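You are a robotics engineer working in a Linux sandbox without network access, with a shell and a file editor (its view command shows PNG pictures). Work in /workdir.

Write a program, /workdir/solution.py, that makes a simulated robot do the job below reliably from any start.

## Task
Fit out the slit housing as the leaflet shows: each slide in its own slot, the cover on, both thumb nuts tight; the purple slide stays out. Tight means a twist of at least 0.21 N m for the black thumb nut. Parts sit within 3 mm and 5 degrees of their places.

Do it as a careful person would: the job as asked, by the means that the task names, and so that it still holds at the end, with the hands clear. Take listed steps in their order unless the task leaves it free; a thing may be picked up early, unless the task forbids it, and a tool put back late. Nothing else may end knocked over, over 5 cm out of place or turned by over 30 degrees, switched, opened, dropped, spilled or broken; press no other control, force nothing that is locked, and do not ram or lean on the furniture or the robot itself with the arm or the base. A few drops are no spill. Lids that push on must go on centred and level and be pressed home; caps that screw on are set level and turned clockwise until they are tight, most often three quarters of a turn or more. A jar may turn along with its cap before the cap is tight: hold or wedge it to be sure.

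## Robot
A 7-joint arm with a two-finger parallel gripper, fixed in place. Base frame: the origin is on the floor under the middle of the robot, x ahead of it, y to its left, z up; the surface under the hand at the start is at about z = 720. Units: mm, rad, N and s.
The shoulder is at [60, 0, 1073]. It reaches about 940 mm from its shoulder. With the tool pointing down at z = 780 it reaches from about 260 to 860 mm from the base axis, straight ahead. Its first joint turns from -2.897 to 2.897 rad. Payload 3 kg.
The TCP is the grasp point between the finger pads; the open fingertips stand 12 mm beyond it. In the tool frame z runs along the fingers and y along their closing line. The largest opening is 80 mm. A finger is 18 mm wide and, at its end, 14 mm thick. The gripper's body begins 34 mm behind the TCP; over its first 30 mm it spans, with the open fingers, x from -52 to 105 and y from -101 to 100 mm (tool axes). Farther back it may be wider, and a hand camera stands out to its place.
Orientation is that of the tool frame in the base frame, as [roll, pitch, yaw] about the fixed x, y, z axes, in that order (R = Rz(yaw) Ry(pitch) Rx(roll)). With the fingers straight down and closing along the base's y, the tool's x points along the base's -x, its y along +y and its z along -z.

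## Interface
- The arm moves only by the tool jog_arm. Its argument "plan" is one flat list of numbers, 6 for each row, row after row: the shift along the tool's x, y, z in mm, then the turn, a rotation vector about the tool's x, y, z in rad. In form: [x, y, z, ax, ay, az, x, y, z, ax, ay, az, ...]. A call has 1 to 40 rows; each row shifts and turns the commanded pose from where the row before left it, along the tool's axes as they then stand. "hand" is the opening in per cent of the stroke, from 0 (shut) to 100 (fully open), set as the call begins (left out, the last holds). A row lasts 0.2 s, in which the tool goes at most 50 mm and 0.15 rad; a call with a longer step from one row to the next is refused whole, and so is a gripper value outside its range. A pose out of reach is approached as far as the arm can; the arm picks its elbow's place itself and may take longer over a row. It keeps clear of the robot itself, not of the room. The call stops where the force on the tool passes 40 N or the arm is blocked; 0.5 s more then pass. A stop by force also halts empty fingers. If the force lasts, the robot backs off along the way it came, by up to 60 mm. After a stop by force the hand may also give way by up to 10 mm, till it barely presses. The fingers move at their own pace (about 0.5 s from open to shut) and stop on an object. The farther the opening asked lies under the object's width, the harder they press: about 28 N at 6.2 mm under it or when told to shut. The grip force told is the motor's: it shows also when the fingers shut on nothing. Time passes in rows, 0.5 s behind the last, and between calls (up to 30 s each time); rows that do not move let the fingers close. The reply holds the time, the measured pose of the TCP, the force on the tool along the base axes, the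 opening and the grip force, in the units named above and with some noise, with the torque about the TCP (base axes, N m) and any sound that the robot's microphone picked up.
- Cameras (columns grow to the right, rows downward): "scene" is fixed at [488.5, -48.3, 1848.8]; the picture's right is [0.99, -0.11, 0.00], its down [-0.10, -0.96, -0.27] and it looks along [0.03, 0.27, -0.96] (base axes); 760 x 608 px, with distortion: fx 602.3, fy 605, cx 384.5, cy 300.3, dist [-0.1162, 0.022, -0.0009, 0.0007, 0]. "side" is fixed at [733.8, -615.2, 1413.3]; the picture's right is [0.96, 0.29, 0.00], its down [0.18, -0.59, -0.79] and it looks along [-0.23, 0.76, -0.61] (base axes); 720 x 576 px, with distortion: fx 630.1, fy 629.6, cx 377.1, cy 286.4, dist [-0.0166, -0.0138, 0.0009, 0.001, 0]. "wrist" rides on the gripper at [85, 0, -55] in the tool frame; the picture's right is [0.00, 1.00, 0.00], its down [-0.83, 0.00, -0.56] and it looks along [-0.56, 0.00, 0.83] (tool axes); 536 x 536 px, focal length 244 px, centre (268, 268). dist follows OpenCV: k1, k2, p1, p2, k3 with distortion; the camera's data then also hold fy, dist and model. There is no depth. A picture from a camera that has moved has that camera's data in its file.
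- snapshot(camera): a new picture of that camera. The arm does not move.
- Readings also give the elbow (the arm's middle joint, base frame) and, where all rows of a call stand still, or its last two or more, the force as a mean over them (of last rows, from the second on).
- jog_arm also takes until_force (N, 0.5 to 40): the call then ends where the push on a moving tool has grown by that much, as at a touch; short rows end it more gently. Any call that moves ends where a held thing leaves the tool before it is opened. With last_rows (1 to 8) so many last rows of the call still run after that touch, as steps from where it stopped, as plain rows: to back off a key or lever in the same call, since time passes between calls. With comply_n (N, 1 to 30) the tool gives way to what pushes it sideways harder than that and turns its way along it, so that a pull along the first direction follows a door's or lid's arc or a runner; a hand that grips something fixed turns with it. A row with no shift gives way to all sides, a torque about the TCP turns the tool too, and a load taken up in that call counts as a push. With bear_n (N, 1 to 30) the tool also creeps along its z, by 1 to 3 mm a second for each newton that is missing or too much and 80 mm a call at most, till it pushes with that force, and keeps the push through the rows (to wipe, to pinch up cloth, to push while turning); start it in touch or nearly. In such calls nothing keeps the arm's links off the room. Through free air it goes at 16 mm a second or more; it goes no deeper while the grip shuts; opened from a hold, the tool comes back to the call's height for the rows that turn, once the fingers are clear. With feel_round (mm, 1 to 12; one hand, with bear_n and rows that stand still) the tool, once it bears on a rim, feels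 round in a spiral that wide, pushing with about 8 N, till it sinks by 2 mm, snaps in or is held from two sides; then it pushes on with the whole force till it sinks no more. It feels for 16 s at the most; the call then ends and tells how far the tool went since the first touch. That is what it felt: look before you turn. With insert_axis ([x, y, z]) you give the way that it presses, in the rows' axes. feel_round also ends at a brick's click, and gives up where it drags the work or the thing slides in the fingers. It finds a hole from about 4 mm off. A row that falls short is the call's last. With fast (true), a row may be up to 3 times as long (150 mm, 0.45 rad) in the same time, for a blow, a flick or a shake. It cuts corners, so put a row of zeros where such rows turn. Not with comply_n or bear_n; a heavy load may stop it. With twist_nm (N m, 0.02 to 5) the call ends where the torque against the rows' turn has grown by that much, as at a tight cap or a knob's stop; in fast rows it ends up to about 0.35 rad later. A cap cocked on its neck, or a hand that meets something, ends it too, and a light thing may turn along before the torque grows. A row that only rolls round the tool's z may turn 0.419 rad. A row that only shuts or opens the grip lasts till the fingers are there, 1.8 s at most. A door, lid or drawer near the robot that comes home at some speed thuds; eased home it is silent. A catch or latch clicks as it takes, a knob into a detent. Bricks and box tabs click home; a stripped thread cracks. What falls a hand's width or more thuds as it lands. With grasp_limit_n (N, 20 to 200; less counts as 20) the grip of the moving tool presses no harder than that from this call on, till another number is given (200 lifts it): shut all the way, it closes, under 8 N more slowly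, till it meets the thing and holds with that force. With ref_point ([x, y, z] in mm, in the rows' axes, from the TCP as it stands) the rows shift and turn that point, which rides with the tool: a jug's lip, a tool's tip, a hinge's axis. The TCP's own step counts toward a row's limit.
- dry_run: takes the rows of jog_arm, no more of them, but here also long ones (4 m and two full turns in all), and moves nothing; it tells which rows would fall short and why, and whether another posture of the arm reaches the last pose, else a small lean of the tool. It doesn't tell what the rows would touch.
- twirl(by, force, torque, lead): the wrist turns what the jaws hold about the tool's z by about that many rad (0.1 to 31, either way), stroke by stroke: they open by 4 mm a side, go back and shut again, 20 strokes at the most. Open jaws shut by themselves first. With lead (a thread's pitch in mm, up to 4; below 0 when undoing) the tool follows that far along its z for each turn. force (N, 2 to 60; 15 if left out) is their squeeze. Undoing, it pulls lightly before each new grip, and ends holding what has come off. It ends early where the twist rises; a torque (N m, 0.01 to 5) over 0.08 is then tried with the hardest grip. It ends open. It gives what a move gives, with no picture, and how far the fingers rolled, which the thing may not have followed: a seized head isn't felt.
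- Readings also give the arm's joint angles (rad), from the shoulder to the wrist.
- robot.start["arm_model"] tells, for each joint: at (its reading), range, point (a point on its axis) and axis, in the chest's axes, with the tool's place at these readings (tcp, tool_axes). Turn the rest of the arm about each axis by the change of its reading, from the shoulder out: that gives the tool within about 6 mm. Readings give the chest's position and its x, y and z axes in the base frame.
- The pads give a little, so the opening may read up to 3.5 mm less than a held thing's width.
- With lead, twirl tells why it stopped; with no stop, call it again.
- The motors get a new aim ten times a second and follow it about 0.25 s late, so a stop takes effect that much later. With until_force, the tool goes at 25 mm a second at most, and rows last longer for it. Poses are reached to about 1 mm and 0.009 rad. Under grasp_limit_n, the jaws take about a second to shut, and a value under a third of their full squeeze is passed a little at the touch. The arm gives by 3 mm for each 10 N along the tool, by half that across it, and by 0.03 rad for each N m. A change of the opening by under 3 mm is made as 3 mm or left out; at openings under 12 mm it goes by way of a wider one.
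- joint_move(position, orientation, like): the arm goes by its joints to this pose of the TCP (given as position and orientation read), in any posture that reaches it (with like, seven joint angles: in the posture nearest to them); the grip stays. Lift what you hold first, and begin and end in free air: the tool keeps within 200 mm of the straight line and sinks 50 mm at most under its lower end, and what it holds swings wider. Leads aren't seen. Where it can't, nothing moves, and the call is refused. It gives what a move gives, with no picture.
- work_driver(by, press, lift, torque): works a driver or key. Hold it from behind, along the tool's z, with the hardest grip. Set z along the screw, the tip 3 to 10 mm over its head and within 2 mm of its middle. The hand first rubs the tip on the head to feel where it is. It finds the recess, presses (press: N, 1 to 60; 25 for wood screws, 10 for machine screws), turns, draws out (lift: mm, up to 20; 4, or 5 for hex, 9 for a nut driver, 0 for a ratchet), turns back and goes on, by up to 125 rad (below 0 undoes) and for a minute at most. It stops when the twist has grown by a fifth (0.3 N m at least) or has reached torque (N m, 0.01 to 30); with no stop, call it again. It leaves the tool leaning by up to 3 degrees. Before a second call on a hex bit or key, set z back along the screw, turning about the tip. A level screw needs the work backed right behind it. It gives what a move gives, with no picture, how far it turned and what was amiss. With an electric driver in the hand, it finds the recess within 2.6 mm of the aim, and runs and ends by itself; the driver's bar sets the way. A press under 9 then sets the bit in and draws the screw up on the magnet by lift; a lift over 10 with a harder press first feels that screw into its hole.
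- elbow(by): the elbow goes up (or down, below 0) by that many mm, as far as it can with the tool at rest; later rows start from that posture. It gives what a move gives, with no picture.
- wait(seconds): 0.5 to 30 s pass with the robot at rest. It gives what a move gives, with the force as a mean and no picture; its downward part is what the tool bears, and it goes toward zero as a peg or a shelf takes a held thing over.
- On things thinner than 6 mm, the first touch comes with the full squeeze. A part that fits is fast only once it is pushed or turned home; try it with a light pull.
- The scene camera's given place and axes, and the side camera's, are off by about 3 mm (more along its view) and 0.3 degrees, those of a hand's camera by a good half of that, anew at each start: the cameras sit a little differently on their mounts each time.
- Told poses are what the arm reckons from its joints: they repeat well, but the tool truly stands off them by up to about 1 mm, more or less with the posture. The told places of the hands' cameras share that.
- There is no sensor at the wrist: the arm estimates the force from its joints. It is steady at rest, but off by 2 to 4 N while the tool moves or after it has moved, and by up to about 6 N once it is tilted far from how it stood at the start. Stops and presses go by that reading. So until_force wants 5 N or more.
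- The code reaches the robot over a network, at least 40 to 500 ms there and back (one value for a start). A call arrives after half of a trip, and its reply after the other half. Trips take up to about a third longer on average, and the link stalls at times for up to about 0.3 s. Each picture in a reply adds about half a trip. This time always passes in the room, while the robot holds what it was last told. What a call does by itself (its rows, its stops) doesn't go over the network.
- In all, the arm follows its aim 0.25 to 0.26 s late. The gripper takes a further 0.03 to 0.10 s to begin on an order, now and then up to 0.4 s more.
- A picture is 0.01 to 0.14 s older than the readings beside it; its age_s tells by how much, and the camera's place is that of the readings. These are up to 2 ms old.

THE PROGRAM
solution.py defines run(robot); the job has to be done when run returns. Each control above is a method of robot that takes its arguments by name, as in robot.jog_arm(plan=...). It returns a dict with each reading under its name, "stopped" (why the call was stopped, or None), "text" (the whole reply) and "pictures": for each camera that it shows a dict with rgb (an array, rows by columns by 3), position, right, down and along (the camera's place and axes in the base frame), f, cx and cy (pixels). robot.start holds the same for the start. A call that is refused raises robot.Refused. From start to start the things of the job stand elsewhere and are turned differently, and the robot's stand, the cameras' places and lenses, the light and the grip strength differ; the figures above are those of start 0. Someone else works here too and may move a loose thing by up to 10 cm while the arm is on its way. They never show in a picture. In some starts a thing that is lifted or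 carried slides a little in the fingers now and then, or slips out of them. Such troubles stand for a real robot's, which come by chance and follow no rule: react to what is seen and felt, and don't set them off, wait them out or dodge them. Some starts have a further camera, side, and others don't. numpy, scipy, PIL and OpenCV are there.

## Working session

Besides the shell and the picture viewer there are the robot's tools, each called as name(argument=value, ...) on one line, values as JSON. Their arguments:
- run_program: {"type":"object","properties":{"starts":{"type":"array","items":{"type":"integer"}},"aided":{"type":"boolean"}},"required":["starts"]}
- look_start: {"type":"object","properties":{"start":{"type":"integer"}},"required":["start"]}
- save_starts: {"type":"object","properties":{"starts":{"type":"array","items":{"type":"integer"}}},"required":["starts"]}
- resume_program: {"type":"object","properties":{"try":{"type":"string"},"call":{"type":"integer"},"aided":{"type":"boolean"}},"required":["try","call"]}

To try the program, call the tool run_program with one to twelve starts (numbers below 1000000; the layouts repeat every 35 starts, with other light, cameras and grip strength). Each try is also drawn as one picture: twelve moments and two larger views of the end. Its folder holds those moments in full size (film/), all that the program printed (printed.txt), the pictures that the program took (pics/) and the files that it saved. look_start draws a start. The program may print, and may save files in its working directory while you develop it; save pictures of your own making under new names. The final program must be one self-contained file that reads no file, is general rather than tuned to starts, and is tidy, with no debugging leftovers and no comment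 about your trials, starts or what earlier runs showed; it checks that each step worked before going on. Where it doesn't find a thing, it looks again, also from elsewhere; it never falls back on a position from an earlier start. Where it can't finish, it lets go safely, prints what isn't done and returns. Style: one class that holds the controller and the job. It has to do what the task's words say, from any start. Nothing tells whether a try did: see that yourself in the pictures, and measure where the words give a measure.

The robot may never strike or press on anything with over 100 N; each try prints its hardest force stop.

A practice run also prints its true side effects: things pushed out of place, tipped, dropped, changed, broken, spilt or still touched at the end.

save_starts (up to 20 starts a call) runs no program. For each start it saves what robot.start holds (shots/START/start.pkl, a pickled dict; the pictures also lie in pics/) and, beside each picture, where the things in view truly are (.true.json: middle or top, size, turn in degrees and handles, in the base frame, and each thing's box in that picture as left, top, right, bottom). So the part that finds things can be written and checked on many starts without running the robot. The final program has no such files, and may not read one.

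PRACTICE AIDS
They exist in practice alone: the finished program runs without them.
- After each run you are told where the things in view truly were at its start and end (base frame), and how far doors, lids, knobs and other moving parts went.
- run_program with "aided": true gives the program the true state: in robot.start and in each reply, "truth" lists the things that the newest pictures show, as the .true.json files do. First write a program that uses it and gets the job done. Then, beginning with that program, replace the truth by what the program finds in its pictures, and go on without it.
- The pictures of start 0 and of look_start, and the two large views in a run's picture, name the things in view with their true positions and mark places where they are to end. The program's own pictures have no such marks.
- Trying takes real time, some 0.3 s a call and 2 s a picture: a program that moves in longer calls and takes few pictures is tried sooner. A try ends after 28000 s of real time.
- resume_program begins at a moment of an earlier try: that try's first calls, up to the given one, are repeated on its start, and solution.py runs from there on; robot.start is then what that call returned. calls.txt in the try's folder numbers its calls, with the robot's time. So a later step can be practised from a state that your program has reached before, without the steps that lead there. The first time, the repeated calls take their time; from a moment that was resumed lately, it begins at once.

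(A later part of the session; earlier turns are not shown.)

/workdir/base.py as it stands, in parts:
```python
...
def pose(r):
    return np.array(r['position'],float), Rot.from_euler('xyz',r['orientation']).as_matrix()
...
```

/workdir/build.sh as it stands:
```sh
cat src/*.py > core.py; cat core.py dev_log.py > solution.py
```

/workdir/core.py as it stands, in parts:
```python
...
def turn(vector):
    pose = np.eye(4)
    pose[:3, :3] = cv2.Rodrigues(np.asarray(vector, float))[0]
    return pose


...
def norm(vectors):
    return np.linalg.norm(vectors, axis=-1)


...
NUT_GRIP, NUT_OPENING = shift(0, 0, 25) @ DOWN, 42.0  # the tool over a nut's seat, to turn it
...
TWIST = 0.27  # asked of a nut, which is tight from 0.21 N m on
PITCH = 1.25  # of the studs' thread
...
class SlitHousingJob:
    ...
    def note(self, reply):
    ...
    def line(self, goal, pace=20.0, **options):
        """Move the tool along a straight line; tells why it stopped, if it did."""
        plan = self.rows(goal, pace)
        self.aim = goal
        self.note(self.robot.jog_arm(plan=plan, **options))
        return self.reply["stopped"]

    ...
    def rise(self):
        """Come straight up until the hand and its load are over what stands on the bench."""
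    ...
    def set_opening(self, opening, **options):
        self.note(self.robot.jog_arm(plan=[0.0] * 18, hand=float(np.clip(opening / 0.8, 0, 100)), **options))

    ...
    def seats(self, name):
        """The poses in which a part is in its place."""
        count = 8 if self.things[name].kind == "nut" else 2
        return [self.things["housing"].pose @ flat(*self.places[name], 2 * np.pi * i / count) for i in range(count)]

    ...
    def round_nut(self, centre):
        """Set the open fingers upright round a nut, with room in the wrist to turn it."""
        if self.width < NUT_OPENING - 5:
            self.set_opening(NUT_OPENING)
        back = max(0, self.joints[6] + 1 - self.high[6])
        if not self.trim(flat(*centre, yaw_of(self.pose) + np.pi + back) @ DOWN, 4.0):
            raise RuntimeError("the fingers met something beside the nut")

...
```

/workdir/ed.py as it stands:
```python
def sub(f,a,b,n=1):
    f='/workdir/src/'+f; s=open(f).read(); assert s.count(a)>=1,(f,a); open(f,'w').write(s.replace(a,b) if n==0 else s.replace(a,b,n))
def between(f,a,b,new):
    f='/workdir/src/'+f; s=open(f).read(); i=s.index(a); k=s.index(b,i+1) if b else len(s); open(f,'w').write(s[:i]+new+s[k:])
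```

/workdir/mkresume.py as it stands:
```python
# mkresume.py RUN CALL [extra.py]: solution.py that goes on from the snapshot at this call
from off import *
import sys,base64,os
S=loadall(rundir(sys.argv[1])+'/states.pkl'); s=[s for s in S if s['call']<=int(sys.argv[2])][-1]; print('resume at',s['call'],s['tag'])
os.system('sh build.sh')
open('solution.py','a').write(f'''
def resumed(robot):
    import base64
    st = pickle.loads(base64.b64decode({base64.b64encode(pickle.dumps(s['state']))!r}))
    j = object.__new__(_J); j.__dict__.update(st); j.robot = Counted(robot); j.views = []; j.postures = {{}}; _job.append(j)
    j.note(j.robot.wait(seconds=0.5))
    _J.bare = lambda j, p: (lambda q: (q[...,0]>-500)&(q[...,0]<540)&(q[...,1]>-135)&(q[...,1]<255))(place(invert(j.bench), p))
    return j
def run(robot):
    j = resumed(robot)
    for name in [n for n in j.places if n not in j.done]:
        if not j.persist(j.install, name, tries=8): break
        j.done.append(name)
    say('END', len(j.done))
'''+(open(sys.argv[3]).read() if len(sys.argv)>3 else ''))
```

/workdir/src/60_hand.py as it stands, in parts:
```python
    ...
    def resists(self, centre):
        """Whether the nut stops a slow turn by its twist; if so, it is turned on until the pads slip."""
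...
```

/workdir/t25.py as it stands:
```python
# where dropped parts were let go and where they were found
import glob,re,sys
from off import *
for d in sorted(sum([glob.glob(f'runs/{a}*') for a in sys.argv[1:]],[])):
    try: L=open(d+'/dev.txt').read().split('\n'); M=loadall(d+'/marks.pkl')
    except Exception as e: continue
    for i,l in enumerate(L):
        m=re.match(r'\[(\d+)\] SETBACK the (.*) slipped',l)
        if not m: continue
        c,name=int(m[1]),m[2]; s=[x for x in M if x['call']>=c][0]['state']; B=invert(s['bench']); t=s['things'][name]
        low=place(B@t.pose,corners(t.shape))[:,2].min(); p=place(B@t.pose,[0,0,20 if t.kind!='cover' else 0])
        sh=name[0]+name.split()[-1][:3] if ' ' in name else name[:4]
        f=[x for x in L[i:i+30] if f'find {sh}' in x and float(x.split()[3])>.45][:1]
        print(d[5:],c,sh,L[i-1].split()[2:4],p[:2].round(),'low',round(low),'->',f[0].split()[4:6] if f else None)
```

run_program(starts=[23,25,26,27,28,29])

```text
start 23: the program ran to its end; ended at 1298 s after 614 calls; force stops 0; side effects: none; picture: runs/033_start23/film.png
truly, at the start (base frame, mm): yellow attenuator slide middle [328.0, 652.0, 725.0], turned -159.0 degrees; green nickel filter slide middle [206.0, 603.0, 748.0], turned -62.0 degrees; red divergence slit slide middle [287.0, 361.0, 725.0], turned 149.0 degrees; blue beam mask slide middle [423.0, 223.0, 725.0], turned 55.0 degrees; white scatter slit slide middle [269.0, 407.0, 725.0], turned 147.0 degrees; brass foil cassette middle [334.0, 545.0, 749.0], turned -13.0 degrees; brass foil cassette middle [164.0, 485.0, 749.0], turned 180.0 degrees; slotted cover middle [773.0, 150.0, 737.0], turned 45.0 degrees; black thumb nut middle [554.0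, 134.0, 733.0], turned 168.0 degrees; black thumb nut middle [863.0, 111.0, 733.0], turned 177.0 degrees; purple pinhole slide middle [250.0, 520.0, 759.0], turned -45.0 degrees; slide block middle [262.0, 509.0, 736.0], turned -45.0 degrees
truly, at the end (base frame, mm): yellow attenuator slide middle [443.0, 327.0, 766.0], turned -45.0 degrees; green nickel filter slide middle [461.0, 310.0, 766.0], turned 135.0 degrees; red divergence slit slide middle [477.0, 294.0, 766.0], turned 135.0 degrees; blue beam mask slide middle [494.0, 276.0, 766.0], turned 135.0 degrees; white scatter slit slide middle [511.0, 259.0, 766.0], turned 135.0 degrees; brass foil cassette middle [535.0, 236.0, 766.0], turned 135.0 degrees; brass foil cassette middle [420.0, 350.0, 766.0], turned -45.0 degrees; slotted cover middle [478.0, 293.0, 773.0], turned 135.0 degrees; black thumb nut middle [387.0, 384.0, 789.0], turned -162.0 degrees; black thumb nut middle [568.0, 203.0, 789.0], turned -25.0 degrees; leaflet middle [609.0, 409.0, 853.0], turned -41.0 degrees; purple pinhole slide middle [250.0, 520.0, 759.0], turned -45.0 degrees; slide block middle [262.0, 509.0, 736.0], turned -45.0 degrees; cover rest middle [774.0, 150.0, 727.0], turned -45.0 degrees
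The slit housing is fitted out.

start 25: the program ran to its end; ended at 1198 s after 593 calls; force stops 0; side effects: none; picture: runs/033_start25/film.png
truly, at the start (base frame, mm): yellow attenuator slide middle [233.0, 410.0, 725.0], turned -127.0 degrees; green nickel filter slide middle [454.0, 591.0, 725.0], turned -25.0 degrees; red divergence slit slide middle [366.0, 529.0, 725.0], turned 134.0 degrees; blue beam mask slide middle [343.0, 359.0, 728.0], turned -45.0 degrees; white scatter slit slide middle [145.0, 497.0, 725.0], turned -61.0 degrees; brass foil cassette middle [429.0, 471.0, 749.0], turned 147.0 degrees; brass foil cassette middle [188.0, 454.0, 749.0], turned -14.0 degrees; slotted cover middle [813.0, 85.0, 737.0], turned 58.0 degrees; black thumb nut middle [480.0, 188.0, 733.0], turned 74.0 degrees; black thumb nut middle [585.0, 102.0, 733.0], turned 111.0 degrees; leaflet middle [667.0, 355.0, 853.0], turned -42.0 degrees
truly, at the end (base frame, mm): yellow attenuator slide middle [479.0, 292.0, 766.0], turned -45.0 degrees; green nickel filter slide middle [496.0, 275.0, 766.0], turned 135.0 degrees; red divergence slit slide middle [512.0, 258.0, 766.0], turned 135.0 degrees; blue beam mask slide middle [530.0, 241.0, 766.0], turned 135.0 degrees; white scatter slit slide middle [546.0, 224.0, 766.0], turned 135.0 degrees; brass foil cassette middle [571.0, 201.0, 766.0], turned 135.0 degrees; brass foil cassette middle [456.0, 316.0, 766.0], turned -45.0 degrees; slotted cover middle [513.0, 258.0, 773.0], turned -45.0 degrees; black thumb nut middle [422.0, 349.0, 789.0], turned -158.0 degrees; black thumb nut middle [603.0, 168.0, 789.0], turned 99.0 degrees; leaflet middle [667.0, 355.0, 853.0], turned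 -42.0 degrees; purple pinhole slide middle [286.0, 485.0, 759.0], turned -45.0 degrees; slide block middle [297.0, 474.0, 736.0], turned -45.0 degrees; cover rest middle [813.0, 85.0, 727.0], turned -32.0 degrees
The slit housing is fitted out.

start 26: the program ran to its end; ended at 1434 s after 623 calls; force stops 0; side effects: none; picture: runs/033_start26/film.png
truly, at the start (base frame, mm): yellow attenuator slide middle [204.0, 531.0, 725.0], turned 152.0 degrees; green nickel filter slide middle [334.0, 375.0, 725.0], turned -59.0 degrees; red divergence slit slide middle [496.0, 195.0, 725.0], turned 94.0 degrees; blue beam mask slide middle [339.0, 674.0, 725.0], turned -24.0 degrees; white scatter slit slide middle [541.0, 207.0, 727.0], turned 47.0 degrees; brass foil cassette middle [415.0, 612.0, 749.0], turned -158.0 degrees; brass foil cassette middle [283.0, 430.0, 749.0], turned 140.0 degrees; slotted cover middle [796.0, 85.0, 737.0], turned 56.0 degrees; black thumb nut middle [698.0, 133.0, 733.0], turned 164.0 degrees; black thumb nut middle [540.0, 386.0, 733.0], turned 58.0 degrees; leaflet middle [706.0, 409.0, 853.0], turned -45.0 degrees; purple pinhole slide middle [321.0, 520.0, 759.0], turned -45.0 degrees; slide block middle [332.0, 509.0, 736.0], turned -45.0 degrees
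truly, at the end (base frame, mm): yellow attenuator slide middle [514.0, 327.0, 766.0], turned -45.0 degrees; green nickel filter slide middle [531.0, 311.0, 766.0], turned -45.0 degrees; red divergence slit slide middle [548.0, 294.0, 766.0], turned 135.0 degrees; blue beam mask slide middle [565.0, 276.0, 766.0], turned 135.0 degrees; white scatter slit slide middle [582.0, 259.0, 766.0], turned 135.0 degrees; brass foil cassette middle [490.0, 351.0, 766.0], turned 135.0 degrees; brass foil cassette middle [605.0, 236.0, 766.0], turned -45.0 degrees; slotted cover middle [548.0, 293.0, 773.0], turned 135.0 degrees; black thumb nut middle [638.0, 203.0, 789.0], turned 153.0 degrees; black thumb nut middle [457.0, 384.0, 789.0], turned 96.0 degrees; leaflet middle [706.0, 409.0, 853.0], turned -45.0 degrees; purple pinhole slide middle [321.0, 520.0, 759.0], turned -45.0 degrees; slide block middle [332.0, 509.0, 736.0], turned -45.0 degrees; cover rest middle [795.0, 86.0, 727.0], turned -33.0 degrees
Setback: the white slipped out of the fingers.
The slit housing is fitted out.

start 27: the program ran to its end; ended at 1198 s after 600 calls; force stops 0; side effects: none; picture: runs/033_start27/film.png
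truly, at the start (base frame, mm): yellow attenuator slide middle [401.0, 365.0, 725.0], turned 165.0 degrees; green nickel filter slide middle [273.0, 514.0, 725.0], turned -94.0 degrees; red divergence slit slide middle [414.0, 588.0, 725.0], turned 166.0 degrees; blue beam mask slide middle [535.0, 475.0, 727.0], turned -140.0 degrees; white scatter slit slide middle [593.0, 403.0, 729.0], turned 45.0 degrees; brass foil cassette middle [435.0, 660.0, 749.0], turned 88.0 degrees; brass foil cassette middle [339.0, 691.0, 749.0], turned 113.0 degrees; slotted cover middle [811.0, 189.0, 737.0], turned 50.0 degrees; black thumb nut middle [863.0, 36.0, 733.0], turned -136.0 degrees; black thumb nut middle [557.0, 256.0, 733.0], turned 91.0 degrees
truly, at the end (base frame, mm): yellow attenuator slide middle [514.0, 398.0, 766.0], turned -45.0 degrees; green nickel filter slide middle [531.0, 381.0, 766.0], turned 135.0 degrees; red divergence slit slide middle [548.0, 364.0, 766.0], turned 135.0 degrees; blue beam mask slide middle [565.0, 347.0, 766.0], turned 135.0 degrees; white scatter slit slide middle [582.0, 330.0, 766.0], turned -45.0 degrees; brass foil cassette middle [605.0, 307.0, 766.0], turned -45.0 degrees; brass foil cassette middle [490.0, 422.0, 766.0], turned -45.0 degrees; slotted cover middle [548.0, 365.0, 773.0], turned 135.0 degrees; black thumb nut middle [638.0, 274.0, 789.0], turned -134.0 degrees; black thumb nut middle [457.0, 455.0, 789.0], turned 161.0 degrees; leaflet middle [706.0, 480.0, 853.0], turned -45.0 degrees; purple pinhole slide middle [321.0, 591.0, 759.0], turned -45.0 degrees; slide block middle [332.0, 580.0, 736.0], turned -45.0 degrees; cover rest middle [811.0, 188.0, 727.0], turned -40.0 degrees
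Setback: the fingers missed the first nut.
The slit housing is fitted out.

start 28: the program ran to its end; ended at 1203 s after 583 calls; force stops 0; side effects: none; picture: runs/033_start28/film.png
truly, at the start (base frame, mm): yellow attenuator slide middle [468.0, 708.0, 725.0], turned -49.0 degrees; green nickel filter slide middle [337.0, 758.0, 725.0], turned 40.0 degrees; red divergence slit slide middle [149.0, 553.0, 725.0], turned 103.0 degrees; blue beam mask slide middle [398.0, 627.0, 725.0], turned -139.0 degrees; white scatter slit slide middle [372.0, 298.0, 725.0], turned 11.0 degrees; brass foil cassette middle [362.0, 389.0, 749.0], turned -130.0 degrees; brass foil cassette middle [292.0, 409.0, 749.0], turned 155.0 degrees; slotted cover middle [795.0, 200.0, 737.0], turned 44.0 degrees; black thumb nut middle [632.0, 208.0, 733.0], turned -57.0 degrees; black thumb nut middle [559.0, 198.0, 733.0], turned 86.0 degrees; cover rest middle [795.0, 200.0, 727.0], turned -46.0 degrees; leaflet middle [648.0, 449.0, 853.0], turned -43.0 degrees
truly, at the end (base frame, mm): yellow attenuator slide middle [443.0, 398.0, 766.0], turned -45.0 degrees; green nickel filter slide middle [460.0, 382.0, 766.0], turned 135.0 degrees; red divergence slit slide middle [478.0, 364.0, 766.0], turned 135.0 degrees; blue beam mask slide middle [494.0, 347.0, 766.0], turned 135.0 degrees; white scatter slit slide middle [511.0, 330.0, 766.0], turned 135.0 degrees; brass foil cassette middle [535.0, 307.0, 766.0], turned -45.0 degrees; brass foil cassette middle [420.0, 421.0, 766.0], turned 135.0 degrees; slotted cover middle [478.0, 363.0, 773.0], turned 135.0 degrees; black thumb nut middle [568.0, 274.0, 789.0], turned -28.0 degrees; black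 thumb nut middle [387.0, 455.0, 789.0], turned 77.0 degrees; leaflet middle [648.0, 449.0, 853.0], turned -43.0 degrees; purple pinhole slide middle [250.0, 591.0, 759.0], turned -45.0 degrees; slide block middle [262.0, 580.0, 736.0], turned -45.0 degrees
The slit housing is fitted out.

start 29: the program ran to its end; ended at 1309 s after 699 calls; force stops 1, the hardest at 40 N; side effects: none; picture: runs/033_start29/film.png
truly, at the start (base frame, mm): yellow attenuator slide middle [352.0, 259.0, 725.0], turned -116.0 degrees; green nickel filter slide middle [285.0, 355.0, 725.0], turned 93.0 degrees; red divergence slit slide middle [97.0, 533.0, 725.0], turned -20.0 degrees; blue beam mask slide middle [376.0, 684.0, 725.0], turned -68.0 degrees; white scatter slit slide middle [218.0, 703.0, 725.0], turned -123.0 degrees; brass foil cassette middle [306.0, 721.0, 749.0], turned 15.0 degrees; brass foil cassette middle [350.0, 520.0, 749.0], turned -110.0 degrees; slotted cover middle [753.0, 113.0, 737.0], turned 27.0 degrees; black thumb nut middle [481.0, 205.0, 733.0], turned -127.0 degrees; black thumb nut middle [495.0, 137.0, 733.0], turned -105.0 degrees; leaflet middle [603.0, 412.0, 853.0], turned -48.0 degrees; purple pinhole slide middle [215.0, 556.0, 759.0], turned -45.0 degrees; slide block middle [226.0, 545.0, 736.0], turned -45.0 degrees
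truly, at the end (base frame, mm): yellow attenuator slide middle [407.0, 363.0, 766.0], turned 135.0 degrees; green nickel filter slide middle [424.0, 346.0, 766.0], turned 135.0 degrees; red divergence slit slide middle [442.0, 329.0, 766.0], turned 135.0 degrees; blue beam mask slide middle [458.0, 312.0, 766.0], turned 135.0 degrees; white scatter slit slide middle [475.0, 295.0, 766.0], turned 135.0 degrees; brass foil cassette middle [385.0, 386.0, 766.0], turned 135.0 degrees; brass foil cassette middle [499.0, 271.0, 766.0], turned 135.0 degrees; slotted cover middle [442.0, 328.0, 773.0], turned 135.0 degrees; black thumb nut middle [351.0, 419.0, 789.0], turned -104.0 degrees; black thumb nut middle [532.0, 238.0, 789.0], turned -12.0 degrees; leaflet middle [603.0, 412.0, 853.0], turned -48.0 degrees; purple pinhole slide middle [215.0, 556.0, 759.0], turned -45.0 degrees; slide block middle [226.0, 545.0, 736.0], turned -45.0 degrees
Setback: the first cassette slipped out of the fingers.
Setback: the green slipped out of the fingers.
Setback: the blue slipped out of the fingers.
The slit housing is fitted out.
```

```bash
cd /workdir && python3 s.py 033; grep -h sinks runs/033*/dev.txt | cut -c1-60 | tr '\n' ';'; grep -B5 -A8 "fingers missed" runs/033_start27/dev.txt | cut -c1-130; OMP_NUM_THREADS=1 python3 t25.py 033
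```

```text
033_start23 leaflet(19.1,78.5,-0.0)4 fcas:w12> scas:w16> yell:w16L38>f gree:w16L2>f red:w16L34>exxxxx blue:w16L2v blue:w16L43>fx whit:w16L5v whit:w16L43>fx cove:w54L25>f fnut:w27> t19 t17 t2s R snut:w27L5>f t17 t17 t4s r t2s R END 10 cpu 48s clock 1298s
033_start25 leaflet(45.3,81.1,-0.0)3 fcas:w12> scas:w16> yell:w16L38>f gree:w16L2v gree:w16L28>e red:w16L38>e blue:w40L9v blue:w16L43>f whit:w16L38>f cove:w54> fnut:w27> t21 t17s r t5 R snut:w27> t21 t17s r t0s r t0s r t0s R END 10 cpu 51s clock 1198s
033_start26 fcas:w12> scas:w12> yell:w16L43>f gree:w16L2v gree:w16L43>f red:w16L2v red:w16L48>f blue:w16L48>f whit:w24L1 [320 white SLIP] whit:w24L5v whit:w16L38>f cove:w54 cove:w54> fnut:w27> t19 t19s r t2s r t3s r t5 r t5 R snut:w27> t18 t17 t5s R END 10 cpu 64s clock 1433s
033_start27 fcas:w12> scas:w12> yell:w16L43>f gree:w16L28>e red:w16L7S24v red:w16L43>f blue:w24L4v blue:w16L43>f whit:w16L2v whit:w16L38>f cove:w54> fnut:w27 [417 fingers missed first nut] fnut:w27> t19 t17 t2s R snut:w27L5>f t20 t17 t2s r t5 R END 10 cpu 70s clock 1198s
033_start28 leaflet(63.4,83.8,-0.0)2 fcas:w12> scas:w12> yell:w16L8S8v yell:w16L48>f gree:w16L11v gree:w16L48>f red:w16L35>e blue:w16L38>f whit:w16L2v whit:w16L43>f cove:w54L25>f fnut:w27> t18 t17 t9 R snut:w27> t19 t17 t2s R END 10 cpu 61s clock 1203s
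033_start29 leaflet(50.8,75.8,-0.0)-3 fcas:w12 [47 first cassette SLIP] fcas:w16> scas:w12> yell:w16L43 yell:w16L43>f gree:w24L7 [194 green SLIP] gree:w24L9v gree:w16L28>e red:w16L2v red:w16L53>f blue:w16L3v blue:w16L38 [373 blue SLIP] blue:w16L5v blue:w16L28>e whit:w16L2v whit:w16L38>f cove:w54> fnut:w27> t19 t18s R snut:w27> t18 t0[the force on the tool passed] r t19s R END 10 cpu 98s clock 1309s
[475]   sinks True [2.2, 2.1, -3.5] [1.9, 0.4, 1.4];[550]   sinks True [-1.4, 2.6, -3.2] [1.1, 1.8, 0.8];[417]   sinks True [-0.8, 2.5, -3.7] [1.9, 0.1, -0.5];[507]   sinks True [1.5, 1.3, -2.2] [4.3, 2.5, -1.1];[455]   sinks True [0.0, 0.0, -0.1] [-0.2, 0.6, 1.7];[573]   sinks True [-0.1, -0.1, 0.0] [1.0, 1.6, 2.2];[462]   sinks True [0.0, 0.0, 0.0] [0.8, 0.8, 0.4];[535]   sinks True [2.0, -2.5, -3.5] [-0.9, 2.1, -1.3];[460]   sinks True [0.2, 0.2, -0.1] [1.3, 0.2, -1.8];[534]   sinks True [1.3, -2.6, -2.8] [2.4, 0.5, -0.3];[572]   sinks True [2.1, -0.2, -3.3] [-0.2, 1.1, 2.3];[641]   sinks True [0.0, 0.0, 0.0] [-0.6, -1.4, 1.9];[394]   caught True (-0.0,-0.5,1.4|0.1,0.1,0.1)
[405]   housing 0.78/0.78 (0.0,0.2,0.1|-0.0,0.0,-0.1)
[405]  SITS cove 0.60/0.60 0.1
[405] PICK fnut (82.7,-72.5,23.8) w27 o41 lean0 cost0.3 slant0
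[409]  confirm fnut 0.72/0.72 moved 0.9 [ 0.6 -0.7  0. ]
[417] SETBACK the fingers missed the first nut
[428]  find fnut 0.82 (117.3,-108.7,0.0) t0
[428]  looked round (83.6,-70.6,15.0)
[428] PICK fnut (117.3,-108.7,23.8) w27 o41 lean0 cost0.2 slant0
[432]  confirm fnut 0.75/0.75 moved 0.8 [ 0.2 -0.7  0. ]
[452]   grip 0.46/0.76 (-0.2,-0.2,-0.3|0.1,0.0,0.0) 
[452] INSERT fnut lean0 cam+0.0 h0 cost0.0
[457]   housing 0.53/0.53 (0.0,0.5,0.1|-0.0,0.0,-0.0)
[457]   grip 0.47/0.76 (-0.2,0.1,0.0|-0.0,-0.0,0.0) 
033_start26 320 whit ['feel', 'lift'] [ 66. -65.] low 66 -> ['(90.8,-54.1,10.9)', 't94']
033_start29 47 fcas ['feel', 'lift'] [-375.  182.] low 37 -> ['(-373.5,181.2,0.0)', 't0']
033_start29 194 gree ['feel', 'lift'] [-121.  -90.] low 12 -> ['(-105.8,-100.1,1.5)', 't83']
033_start29 373 blue ['feel', 'lift'] [-252.  137.] low 41 -> ['(-233.1,142.3,3.6)', 't85']
```

```bash
cd /workdir && awk '/SITS fnut/{f=1} f&&/twirl|resists/{print} /tight/{f=0}' runs/033_start26/dev.txt | cut -c1-150 | head -16; echo; awk '/SITS snut/{f=1} f&&/twirl|resists/{print} /tight/{f=0}' runs/033_start25/dev.txt | cut -c1-150; echo; awk '/SITS snut/{f=1} f&&/twirl|resists|stop/{print} /tight/{f=0}' runs/033_start29/dev.txt | cut -c1-150
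```

```text
[474]   twirl 31.0 18.85 7 796.4 42.0 None
[479]   twirl 23.8 18.623 8 797.1 43.0 the twist at the wrist rose to the torque asked for
[486]   resists False 0.16
[492]   twirl 5.2 1.641 4 799.4 42.0 the twist at the wrist rose to the torque asked for
[499]   resists False 0.32
[505]   twirl 5.0 2.688 4 800.3 41.8 the twist at the wrist rose to the torque asked for
[512]   resists False 0.2
[518]   twirl 5.0 4.992 5 800.0 41.5 None
[525]   resists False 0.27
[531]   twirl 5.0 4.992 4 799.9 42.3 None
[538]   stop resists new r 28: the torque grew by the amount asked 799.5 0.09
[539]   resists True 0.38
[592]   twirl 31.0 17.628 7 795.9 42.0 None
[597]   twirl 24.2 16.755 6 797.0 43.4 None
[602]   twirl 7.4 5.219 7 798.7 42.8 the twist at the wrist rose to the torque asked for
[609]   stop resists new r 3: the torque grew by the amount asked 800.3 0.05

[529]   twirl 31.0 20.944 7 796.7 43.8 None
[534]   twirl 21.3 17.139 8 798.7 42.8 the twist at the wrist rose to the torque asked for
[541]   resists False -0.19
[547]   twirl 5.0 0.017 2 800.4 41.9 the twist at the wrist rose to the torque asked for
[552]   resists False -0.07
[558]   twirl 5.0 0.017 2 800.9 41.9 the twist at the wrist rose to the torque asked for
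[565]   resists False -0.14
[571]   twirl 5.0 0.035 2 800.9 42.8 the twist at the wrist rose to the torque asked for
[578]   stop resists new r 7: the torque grew by the amount asked 800.1 0.05
[579]   resists True 0.07

[661]   twirl 31.0 17.628 7 796.2 44.0 None
[666]   twirl 21.4 0.0 0 800.2 27.8 the force on the tool passed its limit at 40 N (the readings are from after the stop); the commanded pose is now t
[674]   resists False 0.24
[680]   twirl 21.4 19.042 8 797.3 42.8 the twist at the wrist rose to the torque asked for
[684]   stop resists new r 9: the torque grew by the amount asked 800.1 0.32
[685]   resists True 0.41
```

```bash
cd /workdir && cat > exp1.py <<'EOF'
def run(robot):
    j = resumed(robot); j.aim = j.pose
    name = [n for n in j.places if n not in j.done][0]; centre = (j.seats(name)[0] @ NUT_GRIP)[:3, 3]
    def nut():
        j.robot.snapshot(camera='wrist')
        t = min([t for t in _true['r']['truth'] if 'nut' in t['name']], key=lambda t: norm(j.pose[:3, 3] - t['centre']))
        return t['yaw']
    for k in range(7):
        j.round_nut(centre); j.line(j.aim @ turn(0.1 * Z), 2.0); a = j.reply['wrist_torque'][2]
        j.set_opening(0); y0 = nut(); T = [a, j.reply['wrist_torque'][2]]
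        for i in range(6):
            j.line(j.aim @ turn(0.07 * Z), 1.0); T.append(j.reply['wrist_torque'][2])
        print(y0, nut(), T, j.width, j.reply['gripper_force'])
EOF
python3 mkresume.py 033_start26 479 exp1.py
```

```text
resume at 469 tighten/sits/install/logged/persist
```

resume_program(try="033_start26", call=479, aided=true)

```text
start 26: the program ran to its end; ended at 1075 s after 105 calls; force stops 0; side effects: op nut1 is still touched; picture: runs/034_start26/film.png
truly, at the start (base frame, mm): yellow attenuator slide middle [204.0, 531.0, 725.0], turned 152.0 degrees; green nickel filter slide middle [334.0, 375.0, 725.0], turned -59.0 degrees; red divergence slit slide middle [496.0, 195.0, 725.0], turned 94.0 degrees; blue beam mask slide middle [339.0, 674.0, 725.0], turned -24.0 degrees; white scatter slit slide middle [541.0, 207.0, 727.0], turned 47.0 degrees; brass foil cassette middle [415.0, 612.0, 749.0], turned -158.0 degrees; brass foil cassette middle [283.0, 430.0, 749.0], turned 140.0 degrees; slotted cover middle [796.0, 85.0, 737.0], turned 56.0 degrees; black thumb nut middle [698.0, 133.0, 733.0], turned 164.0 degrees; black thumb nut middle [540.0, 386.0, 733.0], turned 58.0 degrees; leaflet middle [706.0, 409.0, 853.0], turned -45.0 degrees; purple pinhole slide middle [321.0, 520.0, 759.0], turned -45.0 degrees; slide block middle [332.0, 509.0, 736.0], turned -45.0 degrees
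truly, at the end (base frame, mm): yellow attenuator slide middle [514.0, 327.0, 766.0], turned -45.0 degrees; green nickel filter slide middle [531.0, 311.0, 766.0], turned -45.0 degrees; red divergence slit slide middle [548.0, 294.0, 766.0], turned 135.0 degrees; blue beam mask slide middle [565.0, 276.0, 766.0], turned 135.0 degrees; white scatter slit slide middle [582.0, 259.0, 766.0], turned 135.0 degrees; brass foil cassette middle [490.0, 351.0, 766.0], turned 135.0 degrees; brass foil cassette middle [605.0, 236.0, 766.0], turned -45.0 degrees; slotted cover middle [548.0, 293.0, 773.0], turned 135.0 degrees; black thumb nut middle [698.0, 133.0, 733.0], turned 164.0 degrees; black thumb nut middle [457.0, 384.0, 789.0], turned 95.0 degrees; slide block middle [332.0, 509.0, 736.0], turned -45.0 degrees; purple pinhole slide middle [321.0, 520.0, 759.0], turned -45.0 degrees; leaflet middle [706.0, 409.0, 853.0], turned -45.0 degrees
102.0 101.0 [0.07, 0.17, 0.22, -0.08, 0.01, 0.1, 0.26, 0.37] 26.7 23.0
101.0 100.0 [0.14, 0.13, 0.14, 0.37, 0.24, 0.12, -0.09, 0.29] 26.7 22.0
100.0 99.0 [0.16, 0.14, 0.42, 0.36, 0.29, 0.18, 0.21, 0.19] 27.2 24.4
99.0 98.0 [0.18, -0.04, 0.39, 0.32, 0.36, 0.23, 0.18, 0.11] 27.0 24.1
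98.0 97.0 [-0.01, -0.01, 0.42, 0.42, 0.42, 0.31, 0.36, 0.21] 27.2 24.1
97.0 96.0 [-0.01, 0.0, 0.35, 0.36, 0.31, 0.23, 0.12, 0.16] 27.2 24.2
96.0 95.0 [0.16, -0.05, 0.25, 0.31, 0.38, 0.47, 0.17, 0.0] 27.4 23.7
```

```bash
cd /workdir && cat > /tmp/e.py <<'EOF'
from ed import *
between('60_hand.py','''        left, tight = 2 * np.pi''','''    def round_nut(''','''        left, signs = 2 * np.pi * (height + 1) / PITCH, 0
        for _ in range(9):
            self.round_nut(centre)
            self.note(self.robot.twirl(by=float(np.clip(left, 4, 31)), force=15, torque=TWIST, lead=PITCH))
            self.aim = self.pose
            rolled, twisted = self.reply["fingers rolled"], "twist" in (self.reply["stopped"] or "")
            left -= rolled
            if twisted or left < 1:  # the twist reads roughly, so one sign of a tight nut is not enough
                signs += self.resists(centre) + (twisted and rolled < 0.3) + int(left < -4)
            if signs >= 2:
                break
        self.set_opening(NUT_OPENING)
        self.rise()
        return signs >= 2

''')
EOF
PYTHONPATH=/workdir python3 /tmp/e.py; sh build.sh
```

```text
(no output)
```

run_program(starts=[30,31,32,33,34,4])

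```text
start 30: the program ran to its end; ended at 1514 s after 741 calls; force stops 0; side effects: none; picture: runs/035_start30/film.png
truly, at the start (base frame, mm): yellow attenuator slide middle [428.0, -582.0, 727.0], turned 143.0 degrees; green nickel filter slide middle [628.0, -415.0, 725.0], turned 108.0 degrees; red divergence slit slide middle [358.0, -389.0, 725.0], turned 23.0 degrees; blue beam mask slide middle [549.0, -241.0, 725.0], turned -132.0 degrees; white scatter slit slide middle [733.0, -519.0, 725.0], turned 18.0 degrees; brass foil cassette middle [468.0, -317.0, 749.0], turned 94.0 degrees; brass foil cassette middle [679.0, -210.0, 749.0], turned -72.0 degrees; slotted cover middle [149.0, -812.0, 737.0], turned -38.0 degrees; black thumb nut middle [203.0, -573.0, 733.0], turned 24.0 degrees; black thumb nut middle [269.0, -701.0, 733.0], turned 52.0 degrees; purple pinhole slide middle [591.0, -321.0, 759.0], turned -135.0 degrees; slide block middle [580.0, -332.0, 736.0], turned -135.0 degrees
truly, at the end (base frame, mm): yellow attenuator slide middle [398.0, -514.0, 766.0], turned -135.0 degrees; green nickel filter slide middle [381.0, -531.0, 766.0], turned 46.0 degrees; red divergence slit slide middle [364.0, -548.0, 766.0], turned 44.0 degrees; blue beam mask slide middle [348.0, -565.0, 766.0], turned 45.0 degrees; white scatter slit slide middle [330.0, -582.0, 766.0], turned 45.0 degrees; brass foil cassette middle [307.0, -605.0, 766.0], turned 45.0 degrees; brass foil cassette middle [422.0, -490.0, 766.0], turned -135.0 degrees; slotted cover middle [363.0, -549.0, 773.0], turned 45.0 degrees; black thumb nut middle [455.0, -457.0, 789.0], turned -49.0 degrees; black thumb nut middle [274.0, -639.0,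 789.0], turned -166.0 degrees; leaflet middle [480.0, -706.0, 853.0], turned -135.0 degrees; purple pinhole slide middle [591.0, -321.0, 759.0], turned -135.0 degrees; slide block middle [580.0, -332.0, 736.0], turned -135.0 degrees; cover rest middle [149.0, -812.0, 727.0], turned -128.0 degrees
Setback: the red is not where it was.
Setback: the red slipped out of the fingers.
The slit housing is fitted out.

start 31: the program ran to its end; ended at 1706 s after 900 calls; force stops 0; side effects: none; picture: runs/035_start31/film.png
truly, at the start (base frame, mm): yellow attenuator slide middle [235.0, 702.0, 725.0], turned 62.0 degrees; green nickel filter slide middle [334.0, 623.0, 725.0], turned -73.0 degrees; red divergence slit slide middle [93.0, 517.0, 725.0], turned -40.0 degrees; blue beam mask slide middle [77.0, 467.0, 725.0], turned 159.0 degrees; white scatter slit slide middle [291.0, 505.0, 725.0], turned 67.0 degrees; brass foil cassette middle [261.0, 564.0, 749.0], turned 46.0 degrees; brass foil cassette middle [107.0, 665.0, 749.0], turned 129.0 degrees; slotted cover middle [700.0, 145.0, 737.0], turned 45.0 degrees; black thumb nut middle [538.0, 157.0, 733.0], turned -126.0 degrees; black thumb nut middle [380.0, 219.0, 733.0], turned 112.0 degrees; purple pinhole slide middle [180.0, 520.0, 759.0], turned -45.0 degrees; slide block middle [191.0, 509.0, 736.0], turned -45.0 degrees
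truly, at the end (base frame, mm): yellow attenuator slide middle [372.0, 328.0, 766.0], turned 135.0 degrees; green nickel filter slide middle [389.0, 311.0, 766.0], turned 135.0 degrees; red divergence slit slide middle [406.0, 294.0, 766.0], turned 135.0 degrees; blue beam mask slide middle [424.0, 277.0, 766.0], turned 135.0 degrees; white scatter slit slide middle [441.0, 259.0, 766.0], turned -45.0 degrees; brass foil cassette middle [464.0, 236.0, 766.0], turned 135.0 degrees; brass foil cassette middle [349.0, 351.0, 766.0], turned -45.0 degrees; slotted cover middle [662.0, 150.0, 731.0], turned 25.0 degrees; black thumb nut middle [533.0, 160.0, 733.0], turned -135.0 degrees; black thumb nut middle [380.0, 219.0, 733.0], turned 112.0 degrees; leaflet middle [536.0, 412.0, 853.0], turned -49.0 degrees; purple pinhole slide middle [181.0, 522.0, 759.0], turned -46.0 degrees; slide block middle [192.0, 510.0, 736.0], turned -46.0 degrees; cover rest middle [713.0, 128.0, 727.0], turned -44.0 degrees
Setback: the cover slipped out of the fingers.
Setback: the cover slipped out of the fingers.
Setback: the fingers missed the cover.
Setback: the cover is not where it was.
Setback: the fingers missed the cover.
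Setback: the fingers missed the cover.
Setback: the cover slipped out of the fingers.
Setback: there is no room to take the cover.
Setback: the cover slipped out of the fingers.
Setback: there is no room to take the cover.
Setback: the fingers missed the cover.
Setback: the fingers missed the cover.
Setback: there is no room to take the cover.
Setback: the fingers missed the cover.
Setback: the fingers missed the cover.
Setback: there is no room to take the cover.
Not done: cover, first nut, second nut.

start 32: the program ran to its end; ended at 1302 s after 584 calls; force stops 0; side effects: none; picture: runs/035_start32/film.png
truly, at the start (base frame, mm): yellow attenuator slide middle [256.0, 324.0, 726.0], turned -82.0 degrees; green nickel filter slide middle [375.0, 520.0, 725.0], turned 141.0 degrees; red divergence slit slide middle [414.0, 590.0, 725.0], turned -11.0 degrees; blue beam mask slide middle [379.0, 675.0, 725.0], turned -50.0 degrees; white scatter slit slide middle [220.0, 366.0, 725.0], turned 124.0 degrees; brass foil cassette middle [159.0, 422.0, 749.0], turned 112.0 degrees; brass foil cassette middle [392.0, 202.0, 749.0], turned 14.0 degrees; slotted cover middle [725.0, 96.0, 737.0], turned 41.0 degrees; black thumb nut middle [579.0, 95.0, 733.0], turned -145.0 degrees; black thumb nut middle [481.0, 303.0, 733.0], turned -152.0 degrees; leaflet middle [600.0, 374.0, 853.0], turned -45.0 degrees; cover rest middle [725.0, 96.0, 727.0], turned -49.0 degrees
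truly, at the end (base frame, mm): yellow attenuator slide middle [408.0, 292.0, 766.0], turned 135.0 degrees; green nickel filter slide middle [425.0, 275.0, 766.0], turned 135.0 degrees; red divergence slit slide middle [442.0, 258.0, 766.0], turned 135.0 degrees; blue beam mask slide middle [459.0, 241.0, 766.0], turned 135.0 degrees; white scatter slit slide middle [476.0, 224.0, 766.0], turned 134.0 degrees; brass foil cassette middle [384.0, 315.0, 766.0], turned 135.0 degrees; brass foil cassette middle [500.0, 200.0, 766.0], turned -45.0 degrees; slotted cover middle [443.0, 257.0, 773.0], turned -45.0 degrees; black thumb nut middle [532.0, 168.0, 789.0], turned -51.0 degrees; black thumb nut middle [351.0, 349.0, 789.0], turned -109.0 degrees; leaflet middle [600.0, 374.0, 853.0], turned -45.0 degrees; purple pinhole slide middle [215.0, 485.0, 759.0], turned -45.0 degrees; slide block middle [226.0, 474.0, 736.0], turned -45.0 degrees; cover rest middle [725.0, 95.0, 727.0], turned -49.0 degrees
Setback: the fingers missed the second nut.
The slit housing is fitted out.

start 33: the program ran to its end; ended at 1543 s after 723 calls; force stops 0; side effects: none; picture: runs/035_start33/film.png
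truly, at the start (base frame, mm): yellow attenuator slide middle [418.0, 367.0, 725.0], turned -5.0 degrees; green nickel filter slide middle [252.0, 696.0, 725.0], turned -139.0 degrees; red divergence slit slide middle [304.0, 474.0, 725.0], turned -6.0 degrees; blue beam mask slide middle [225.0, 588.0, 725.0], turned 14.0 degrees; white scatter slit slide middle [373.0, 799.0, 725.0], turned 155.0 degrees; brass foil cassette middle [430.0, 606.0, 749.0], turned -130.0 degrees; brass foil cassette middle [563.0, 693.0, 749.0], turned -73.0 degrees; slotted cover middle [837.0, 133.0, 737.0], turned 44.0 degrees; black thumb nut middle [513.0, 300.0, 733.0], turned 18.0 degrees; black thumb nut middle [606.0, 219.0, 733.0], turned 144.0 degrees; purple pinhole slide middle [321.0, 591.0, 759.0], turned -45.0 degrees; slide block middle [332.0, 580.0, 736.0], turned -45.0 degrees
truly, at the end (base frame, mm): yellow attenuator slide middle [514.0, 399.0, 766.0], turned -45.0 degrees; green nickel filter slide middle [531.0, 381.0, 766.0], turned -45.0 degrees; red divergence slit slide middle [548.0, 364.0, 766.0], turned 135.0 degrees; blue beam mask slide middle [565.0, 347.0, 766.0], turned -45.0 degrees; white scatter slit slide middle [582.0, 330.0, 766.0], turned 135.0 degrees; brass foil cassette middle [491.0, 422.0, 766.0], turned 135.0 degrees; brass foil cassette middle [605.0, 307.0, 766.0], turned 135.0 degrees; slotted cover middle [549.0, 364.0, 773.0], turned 135.0 degrees; black thumb nut middle [457.0, 455.0, 789.0], turned -31.0 degrees; black thumb nut middle [638.0, 274.0, 789.0], turned 138.0 degrees; leaflet middle [699.0, 450.0, 853.0], turned -46.0 degrees; purple pinhole slide middle [321.0, 591.0, 760.0], turned -45.0 degrees; slide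 block middle [332.0, 580.0, 736.0], turned -45.0 degrees
Setback: the blue slipped out of the fingers.
The slit housing is fitted out.

start 34: the program ran to its end; ended at 799 s after 490 calls; force stops 0; side effects: none; picture: runs/035_start34/film.png
truly, at the start (base frame, mm): yellow attenuator slide middle [376.0, 563.0, 725.0], turned -28.0 degrees; green nickel filter slide middle [425.0, 415.0, 739.0], turned 105.0 degrees; red divergence slit slide middle [397.0, 221.0, 725.0], turned -153.0 degrees; blue beam mask slide middle [321.0, 309.0, 725.0], turned -164.0 degrees; white scatter slit slide middle [506.0, 174.0, 727.0], turned 45.0 degrees; brass foil cassette middle [444.0, 484.0, 749.0], turned -12.0 degrees; brass foil cassette middle [345.0, 726.0, 749.0], turned 90.0 degrees; slotted cover middle [794.0, 78.0, 737.0], turned 46.0 degrees; black thumb nut middle [836.0, -59.0, 733.0], turned -138.0 degrees; black thumb nut middle [904.0, 28.0, 733.0], turned -68.0 degrees; purple pinhole slide middle [286.0, 485.0, 759.0], turned -45.0 degrees; slide block middle [297.0, 474.0, 736.0], turned -45.0 degrees
truly, at the end (base frame, mm): yellow attenuator slide middle [479.0, 292.0, 766.0], turned -45.0 degrees; green nickel filter slide middle [399.0, 572.0, 740.0], turned 76.0 degrees; red divergence slit slide middle [397.0, 221.0, 725.0], turned -153.0 degrees; blue beam mask slide middle [321.0, 309.0, 725.0], turned -164.0 degrees; white scatter slit slide middle [506.0, 174.0, 727.0], turned 45.0 degrees; brass foil cassette middle [570.0, 201.0, 766.0], turned 135.0 degrees; brass foil cassette middle [455.0, 315.0, 766.0], turned -45.0 degrees; slotted cover middle [806.0, 69.0, 737.0], turned 41.0 degrees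; black thumb nut middle [836.0, -59.0, 733.0], turned -138.0 degrees; black thumb nut middle [904.0, 28.0, 733.0], turned -68.0 degrees; leaflet middle [691.0, 313.0, 853.0], turned -40.0 degrees; purple pinhole slide middle [286.0, 485.0, 759.0], turned -45.0 degrees; slide block middle [297.0, 474.0, 736.0], turned -45.0 degrees
Setback: the green slipped out of the fingers.
Setback: the green is not where it was.
Not done: green, red, blue, white, cover, first nut, second nut.

start 4: the program ran to its end; ended at 1278 s after 961 calls; force stops 0; side effects: op filter on the floor; picture: runs/035_start4/film.png
truly, at the start (base frame, mm): yellow attenuator slide middle [318.0, 607.0, 728.0], turned -135.0 degrees; green nickel filter slide middle [315.0, 802.0, 725.0], turned -59.0 degrees; red divergence slit slide middle [33.0, 722.0, 725.0], turned 109.0 degrees; blue beam mask slide middle [222.0, 780.0, 725.0], turned 124.0 degrees; white scatter slit slide middle [219.0, 528.0, 728.0], turned 10.0 degrees; brass foil cassette middle [159.0, 566.0, 749.0], turned 173.0 degrees; brass foil cassette middle [274.0, 680.0, 749.0], turned 11.0 degrees; slotted cover middle [682.0, 303.0, 737.0], turned 41.0 degrees; black thumb nut middle [502.0, 423.0, 733.0], turned 57.0 degrees; black thumb nut middle [405.0, 343.0, 733.0], turned 3.0 degrees; leaflet middle [529.0, 586.0, 853.0], turned -45.0 degrees; cover rest middle [682.0, 303.0, 727.0], turned -49.0 degrees
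truly, at the end (base frame, mm): yellow attenuator slide middle [337.0, 504.0, 766.0], turned 135.0 degrees; green nickel filter slide middle [1142.0, -190.0, 5.0], turned -25.0 degrees; red divergence slit slide middle [33.0, 722.0, 725.0], turned 109.0 degrees; blue beam mask slide middle [222.0, 780.0, 725.0], turned 124.0 degrees; white scatter slit slide middle [219.0, 528.0, 728.0], turned 10.0 degrees; brass foil cassette middle [314.0, 527.0, 766.0], turned 135.0 degrees; brass foil cassette middle [428.0, 412.0, 766.0], turned 135.0 degrees; slotted cover middle [682.0, 303.0, 737.0], turned 41.0 degrees; black thumb nut middle [502.0, 423.0, 733.0], turned 57.0 degrees; black thumb nut middle [405.0, 343.0, 733.0], turned 3.0 degrees; leaflet middle [529.0, 586.0, 853.0], turned -45.0 degrees; purple pinhole slide middle [126.0, 715.0, 759.0], turned -44.0 degrees; slide block middle [138.0, 704.0, 736.0], turned -44.0 degrees
Setback: the yellow slipped out of the fingers.
Setback: the fingers missed the green.
Setback: the fingers missed the green.
Setback: there is no room to take the green.
Setback: there is no room to take the green.
Setback: there is no room to take the green.
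Setback: there is no room to take the green.
Setback: there is no room to take the green.
Setback: there is no room to take the green.
Setback: the green slipped out of the fingers.
Setback: the green slipped out of the fingers.
Setback: the green was not found.
Setback: the green was not found.
Setback: the green was not found.
Setback: the green was not found.
Setback: the green was not found.
Setback: the green was not found.
Not done: green, red, blue, white, cover, first nut, second nut.
```

```bash
cd /workdir && python3 s.py 035;  OMP_NUM_THREADS=1 python3 t25.py 035; df -h /workdir | tail -1
```

```text
035_start4 fcas:w12> scas:w16> yell:w24L3v yell:w16L28 [137 yellow SLIP] yell:w16L28>e gree:w16L16S40 [204 fingers missed green] find:gree=0.00@221 gree:w16L16S28 [265 fingers missed green] find:gree=0.00@284 [313 there is no room to take green] [345 there is no room to take green] [359 there is no room to take green] [377 there is no room to take green] [408 there is no room to take green] [422 there is no room to take green] gree:w16L45S44 [455 green SLIP] gree:w16L48S32 [510 thud] [510 green SLIP] [511 thud] find:gree=0.00@520 find:gree=0.00@552 find:gree=0.00@587 [587 green was not found] find:gree=0.00@596 find:gree=0.00@630 find:gree=0.00@665 [665 green was not found] find:gree=0.00@698 find:gree=0.00@733 [733 green was not found] find:gree=0.00@742 find:gree=0.00@776 find:gree=0.00@811 [811 gr ... .00@957 [957 green was not found] END 3 cpu 187s clock 1278s
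035_start30 fcas:w12> scas:w12> yell:w24L4v yell:w16L38>f gree:w16L2v gree:w16L28>e red:w24L4 [233 red is not where it was] red:w16L2v red:w16L38 red:w16L38 [285 red SLIP] red:w16L13v red:w16L48>f blue:w16L17v blue:w16L38>f whit:w16L23S16v whit:w16L38>fx cove:w54L30>f SITS0.52/0.52,0.3@535 fnut:w27> t17 t17 t3s r t4s r t0s R snut:w27> t18 t16 t4 r t4 R t2s R END 10 cpu 99s clock 1514s
035_start31 fcas:w12> scas:w12> yell:w16L2v yell:w16L28 yell:w16L28>e gree:w16L2v gree:w16L53>fx red:w16L2v red:w16L48>f blue:w16L48>fx whit:w16L7S12v whit:w16L43>fx cove:w54L15>f [441 cover SLIP] cove:w54L10 [468 cover SLIP] cove:w54L10 [494 fingers missed cover] cove:w54L15 [533 cover is not where it was] cove:w54L20 [563 fingers missed cover] cove:w54 [590 fingers missed cover] cove:w54L20>e [640 cover SLIP] find:cover=0.43@655 find:cover=0.22@655 find:cover=0.20@655 find:cover=0.19@655 [655 there is no room to take cover] cove:w54L40 [684 cover SLIP] find:cover=0.37@717 find:cover=0.40@717 find:cover=0.22@717 find:cover=0.43@717 find:cover=0.42@717 [717 there is no room to take cover] cove:w54 [744 fingers missed cover] cove:w54 cove:w54 [777 fingers missed cover] find:cover=0.39@810 find:cover=0. ... 7 there is no room to take cover] END 7 cpu 460s clock 1705s
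035_start32 fcas:w12> scas:w12> yell:w16L28>f gree:w16L28>e red:w16L22v red:w16L48>f blue:w16L2v blue:w16L48>f whit:w16L33>f cove:w54> fnut:w27> t19 t17 t4s r t0s R snut:w27 [477 fingers missed second nut] snut:w27> t19 t17 t5 R t4 R END 10 cpu 62s clock 1302s
035_start33 leaflet(45.0,70.4,-0.0)-1 fcas:w12> scas:w16L24S48v scas:w12> yell:w16L7v yell:w16L43>f gree:w16L28>e red:w16L2v red:w16L33>exxxxx blue:w16L2v blue:w16L43>f [354 blue SLIP] blue:w16L2v blue:w16L43>f whit:w16L39S44 whit:w16L39S44v whit:w16L43 whit:w16L38>f cove:w54> fnut:w27> t19 t17 t6 R t1s R snut:w27> t18 t17 t4s r t4 r t4 r t2s R END 10 cpu 94s clock 1542s
035_start34 leaflet(57.1,60.2,-0.0)3 fcas:w12>f scas:w16L5>f yell:w16L2v yell:w16L38>f gree:w12L26S44 [183 green SLIP] gree:w12L21S16v gree:w12L6 [223 green is not where it was] gree:w12L11v gree:w12L11v gree:w12L11v gree:w12L11v gree:w12L11v gree:w12L11v gree:w12L11v gree:w12L11v gree:w12L11v gree:w12L11v gree:w12L12v gree:w12L12v gree:w12L12v END 3 cpu 104s clock 798s
035_start30 285 red ['feel', 'lift'] [242. -43.] low 73 -> ['(164.7,-65.2,9.5)', 't93']
035_start31 441 cove ['travel', 'insert'] [282.  95.] low 156 -> ['(274.6,99.2,14.0)', '70']
035_start31 468 cove ['feel', 'lift'] [273. 100.] low 22 -> ['(284.6,104.9,14.0)', '70']
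035_start31 640 cove ['travel', 'insert'] [241.  75.] low 15 -> ['(268.9,82.7,14.0)', '72']
035_start31 684 cove ['feel', 'lift'] [274. 101.] low 22 -> ['(283.3,84.0,14.0)', '70']
035_start33 354 blue ['travel', 'insert'] [178. -59.] low 79 -> ['(205.7,-58.9,1.5)', 't83']
035_start34 183 gree ['feel', 'lift'] [-159.   45.] low 13 -> ['(-137.6,57.2,29.0)', 't109']
035_start4 137 yell ['feel', 'lift'] [236. -45.] low 44 -> ['(211.8,-41.0,1.5)', 't83']
035_start4 455 gree ['feel', 'lift'] [-281.  190.] low 49 -> ['(-310.0,182.0,1.5)', 't83']
035_start4 510 gree ["['heard:", "thud']"] [416. -67.] low 176 -> None
/dev/vda        252G  2.9G   79G   4% /
```

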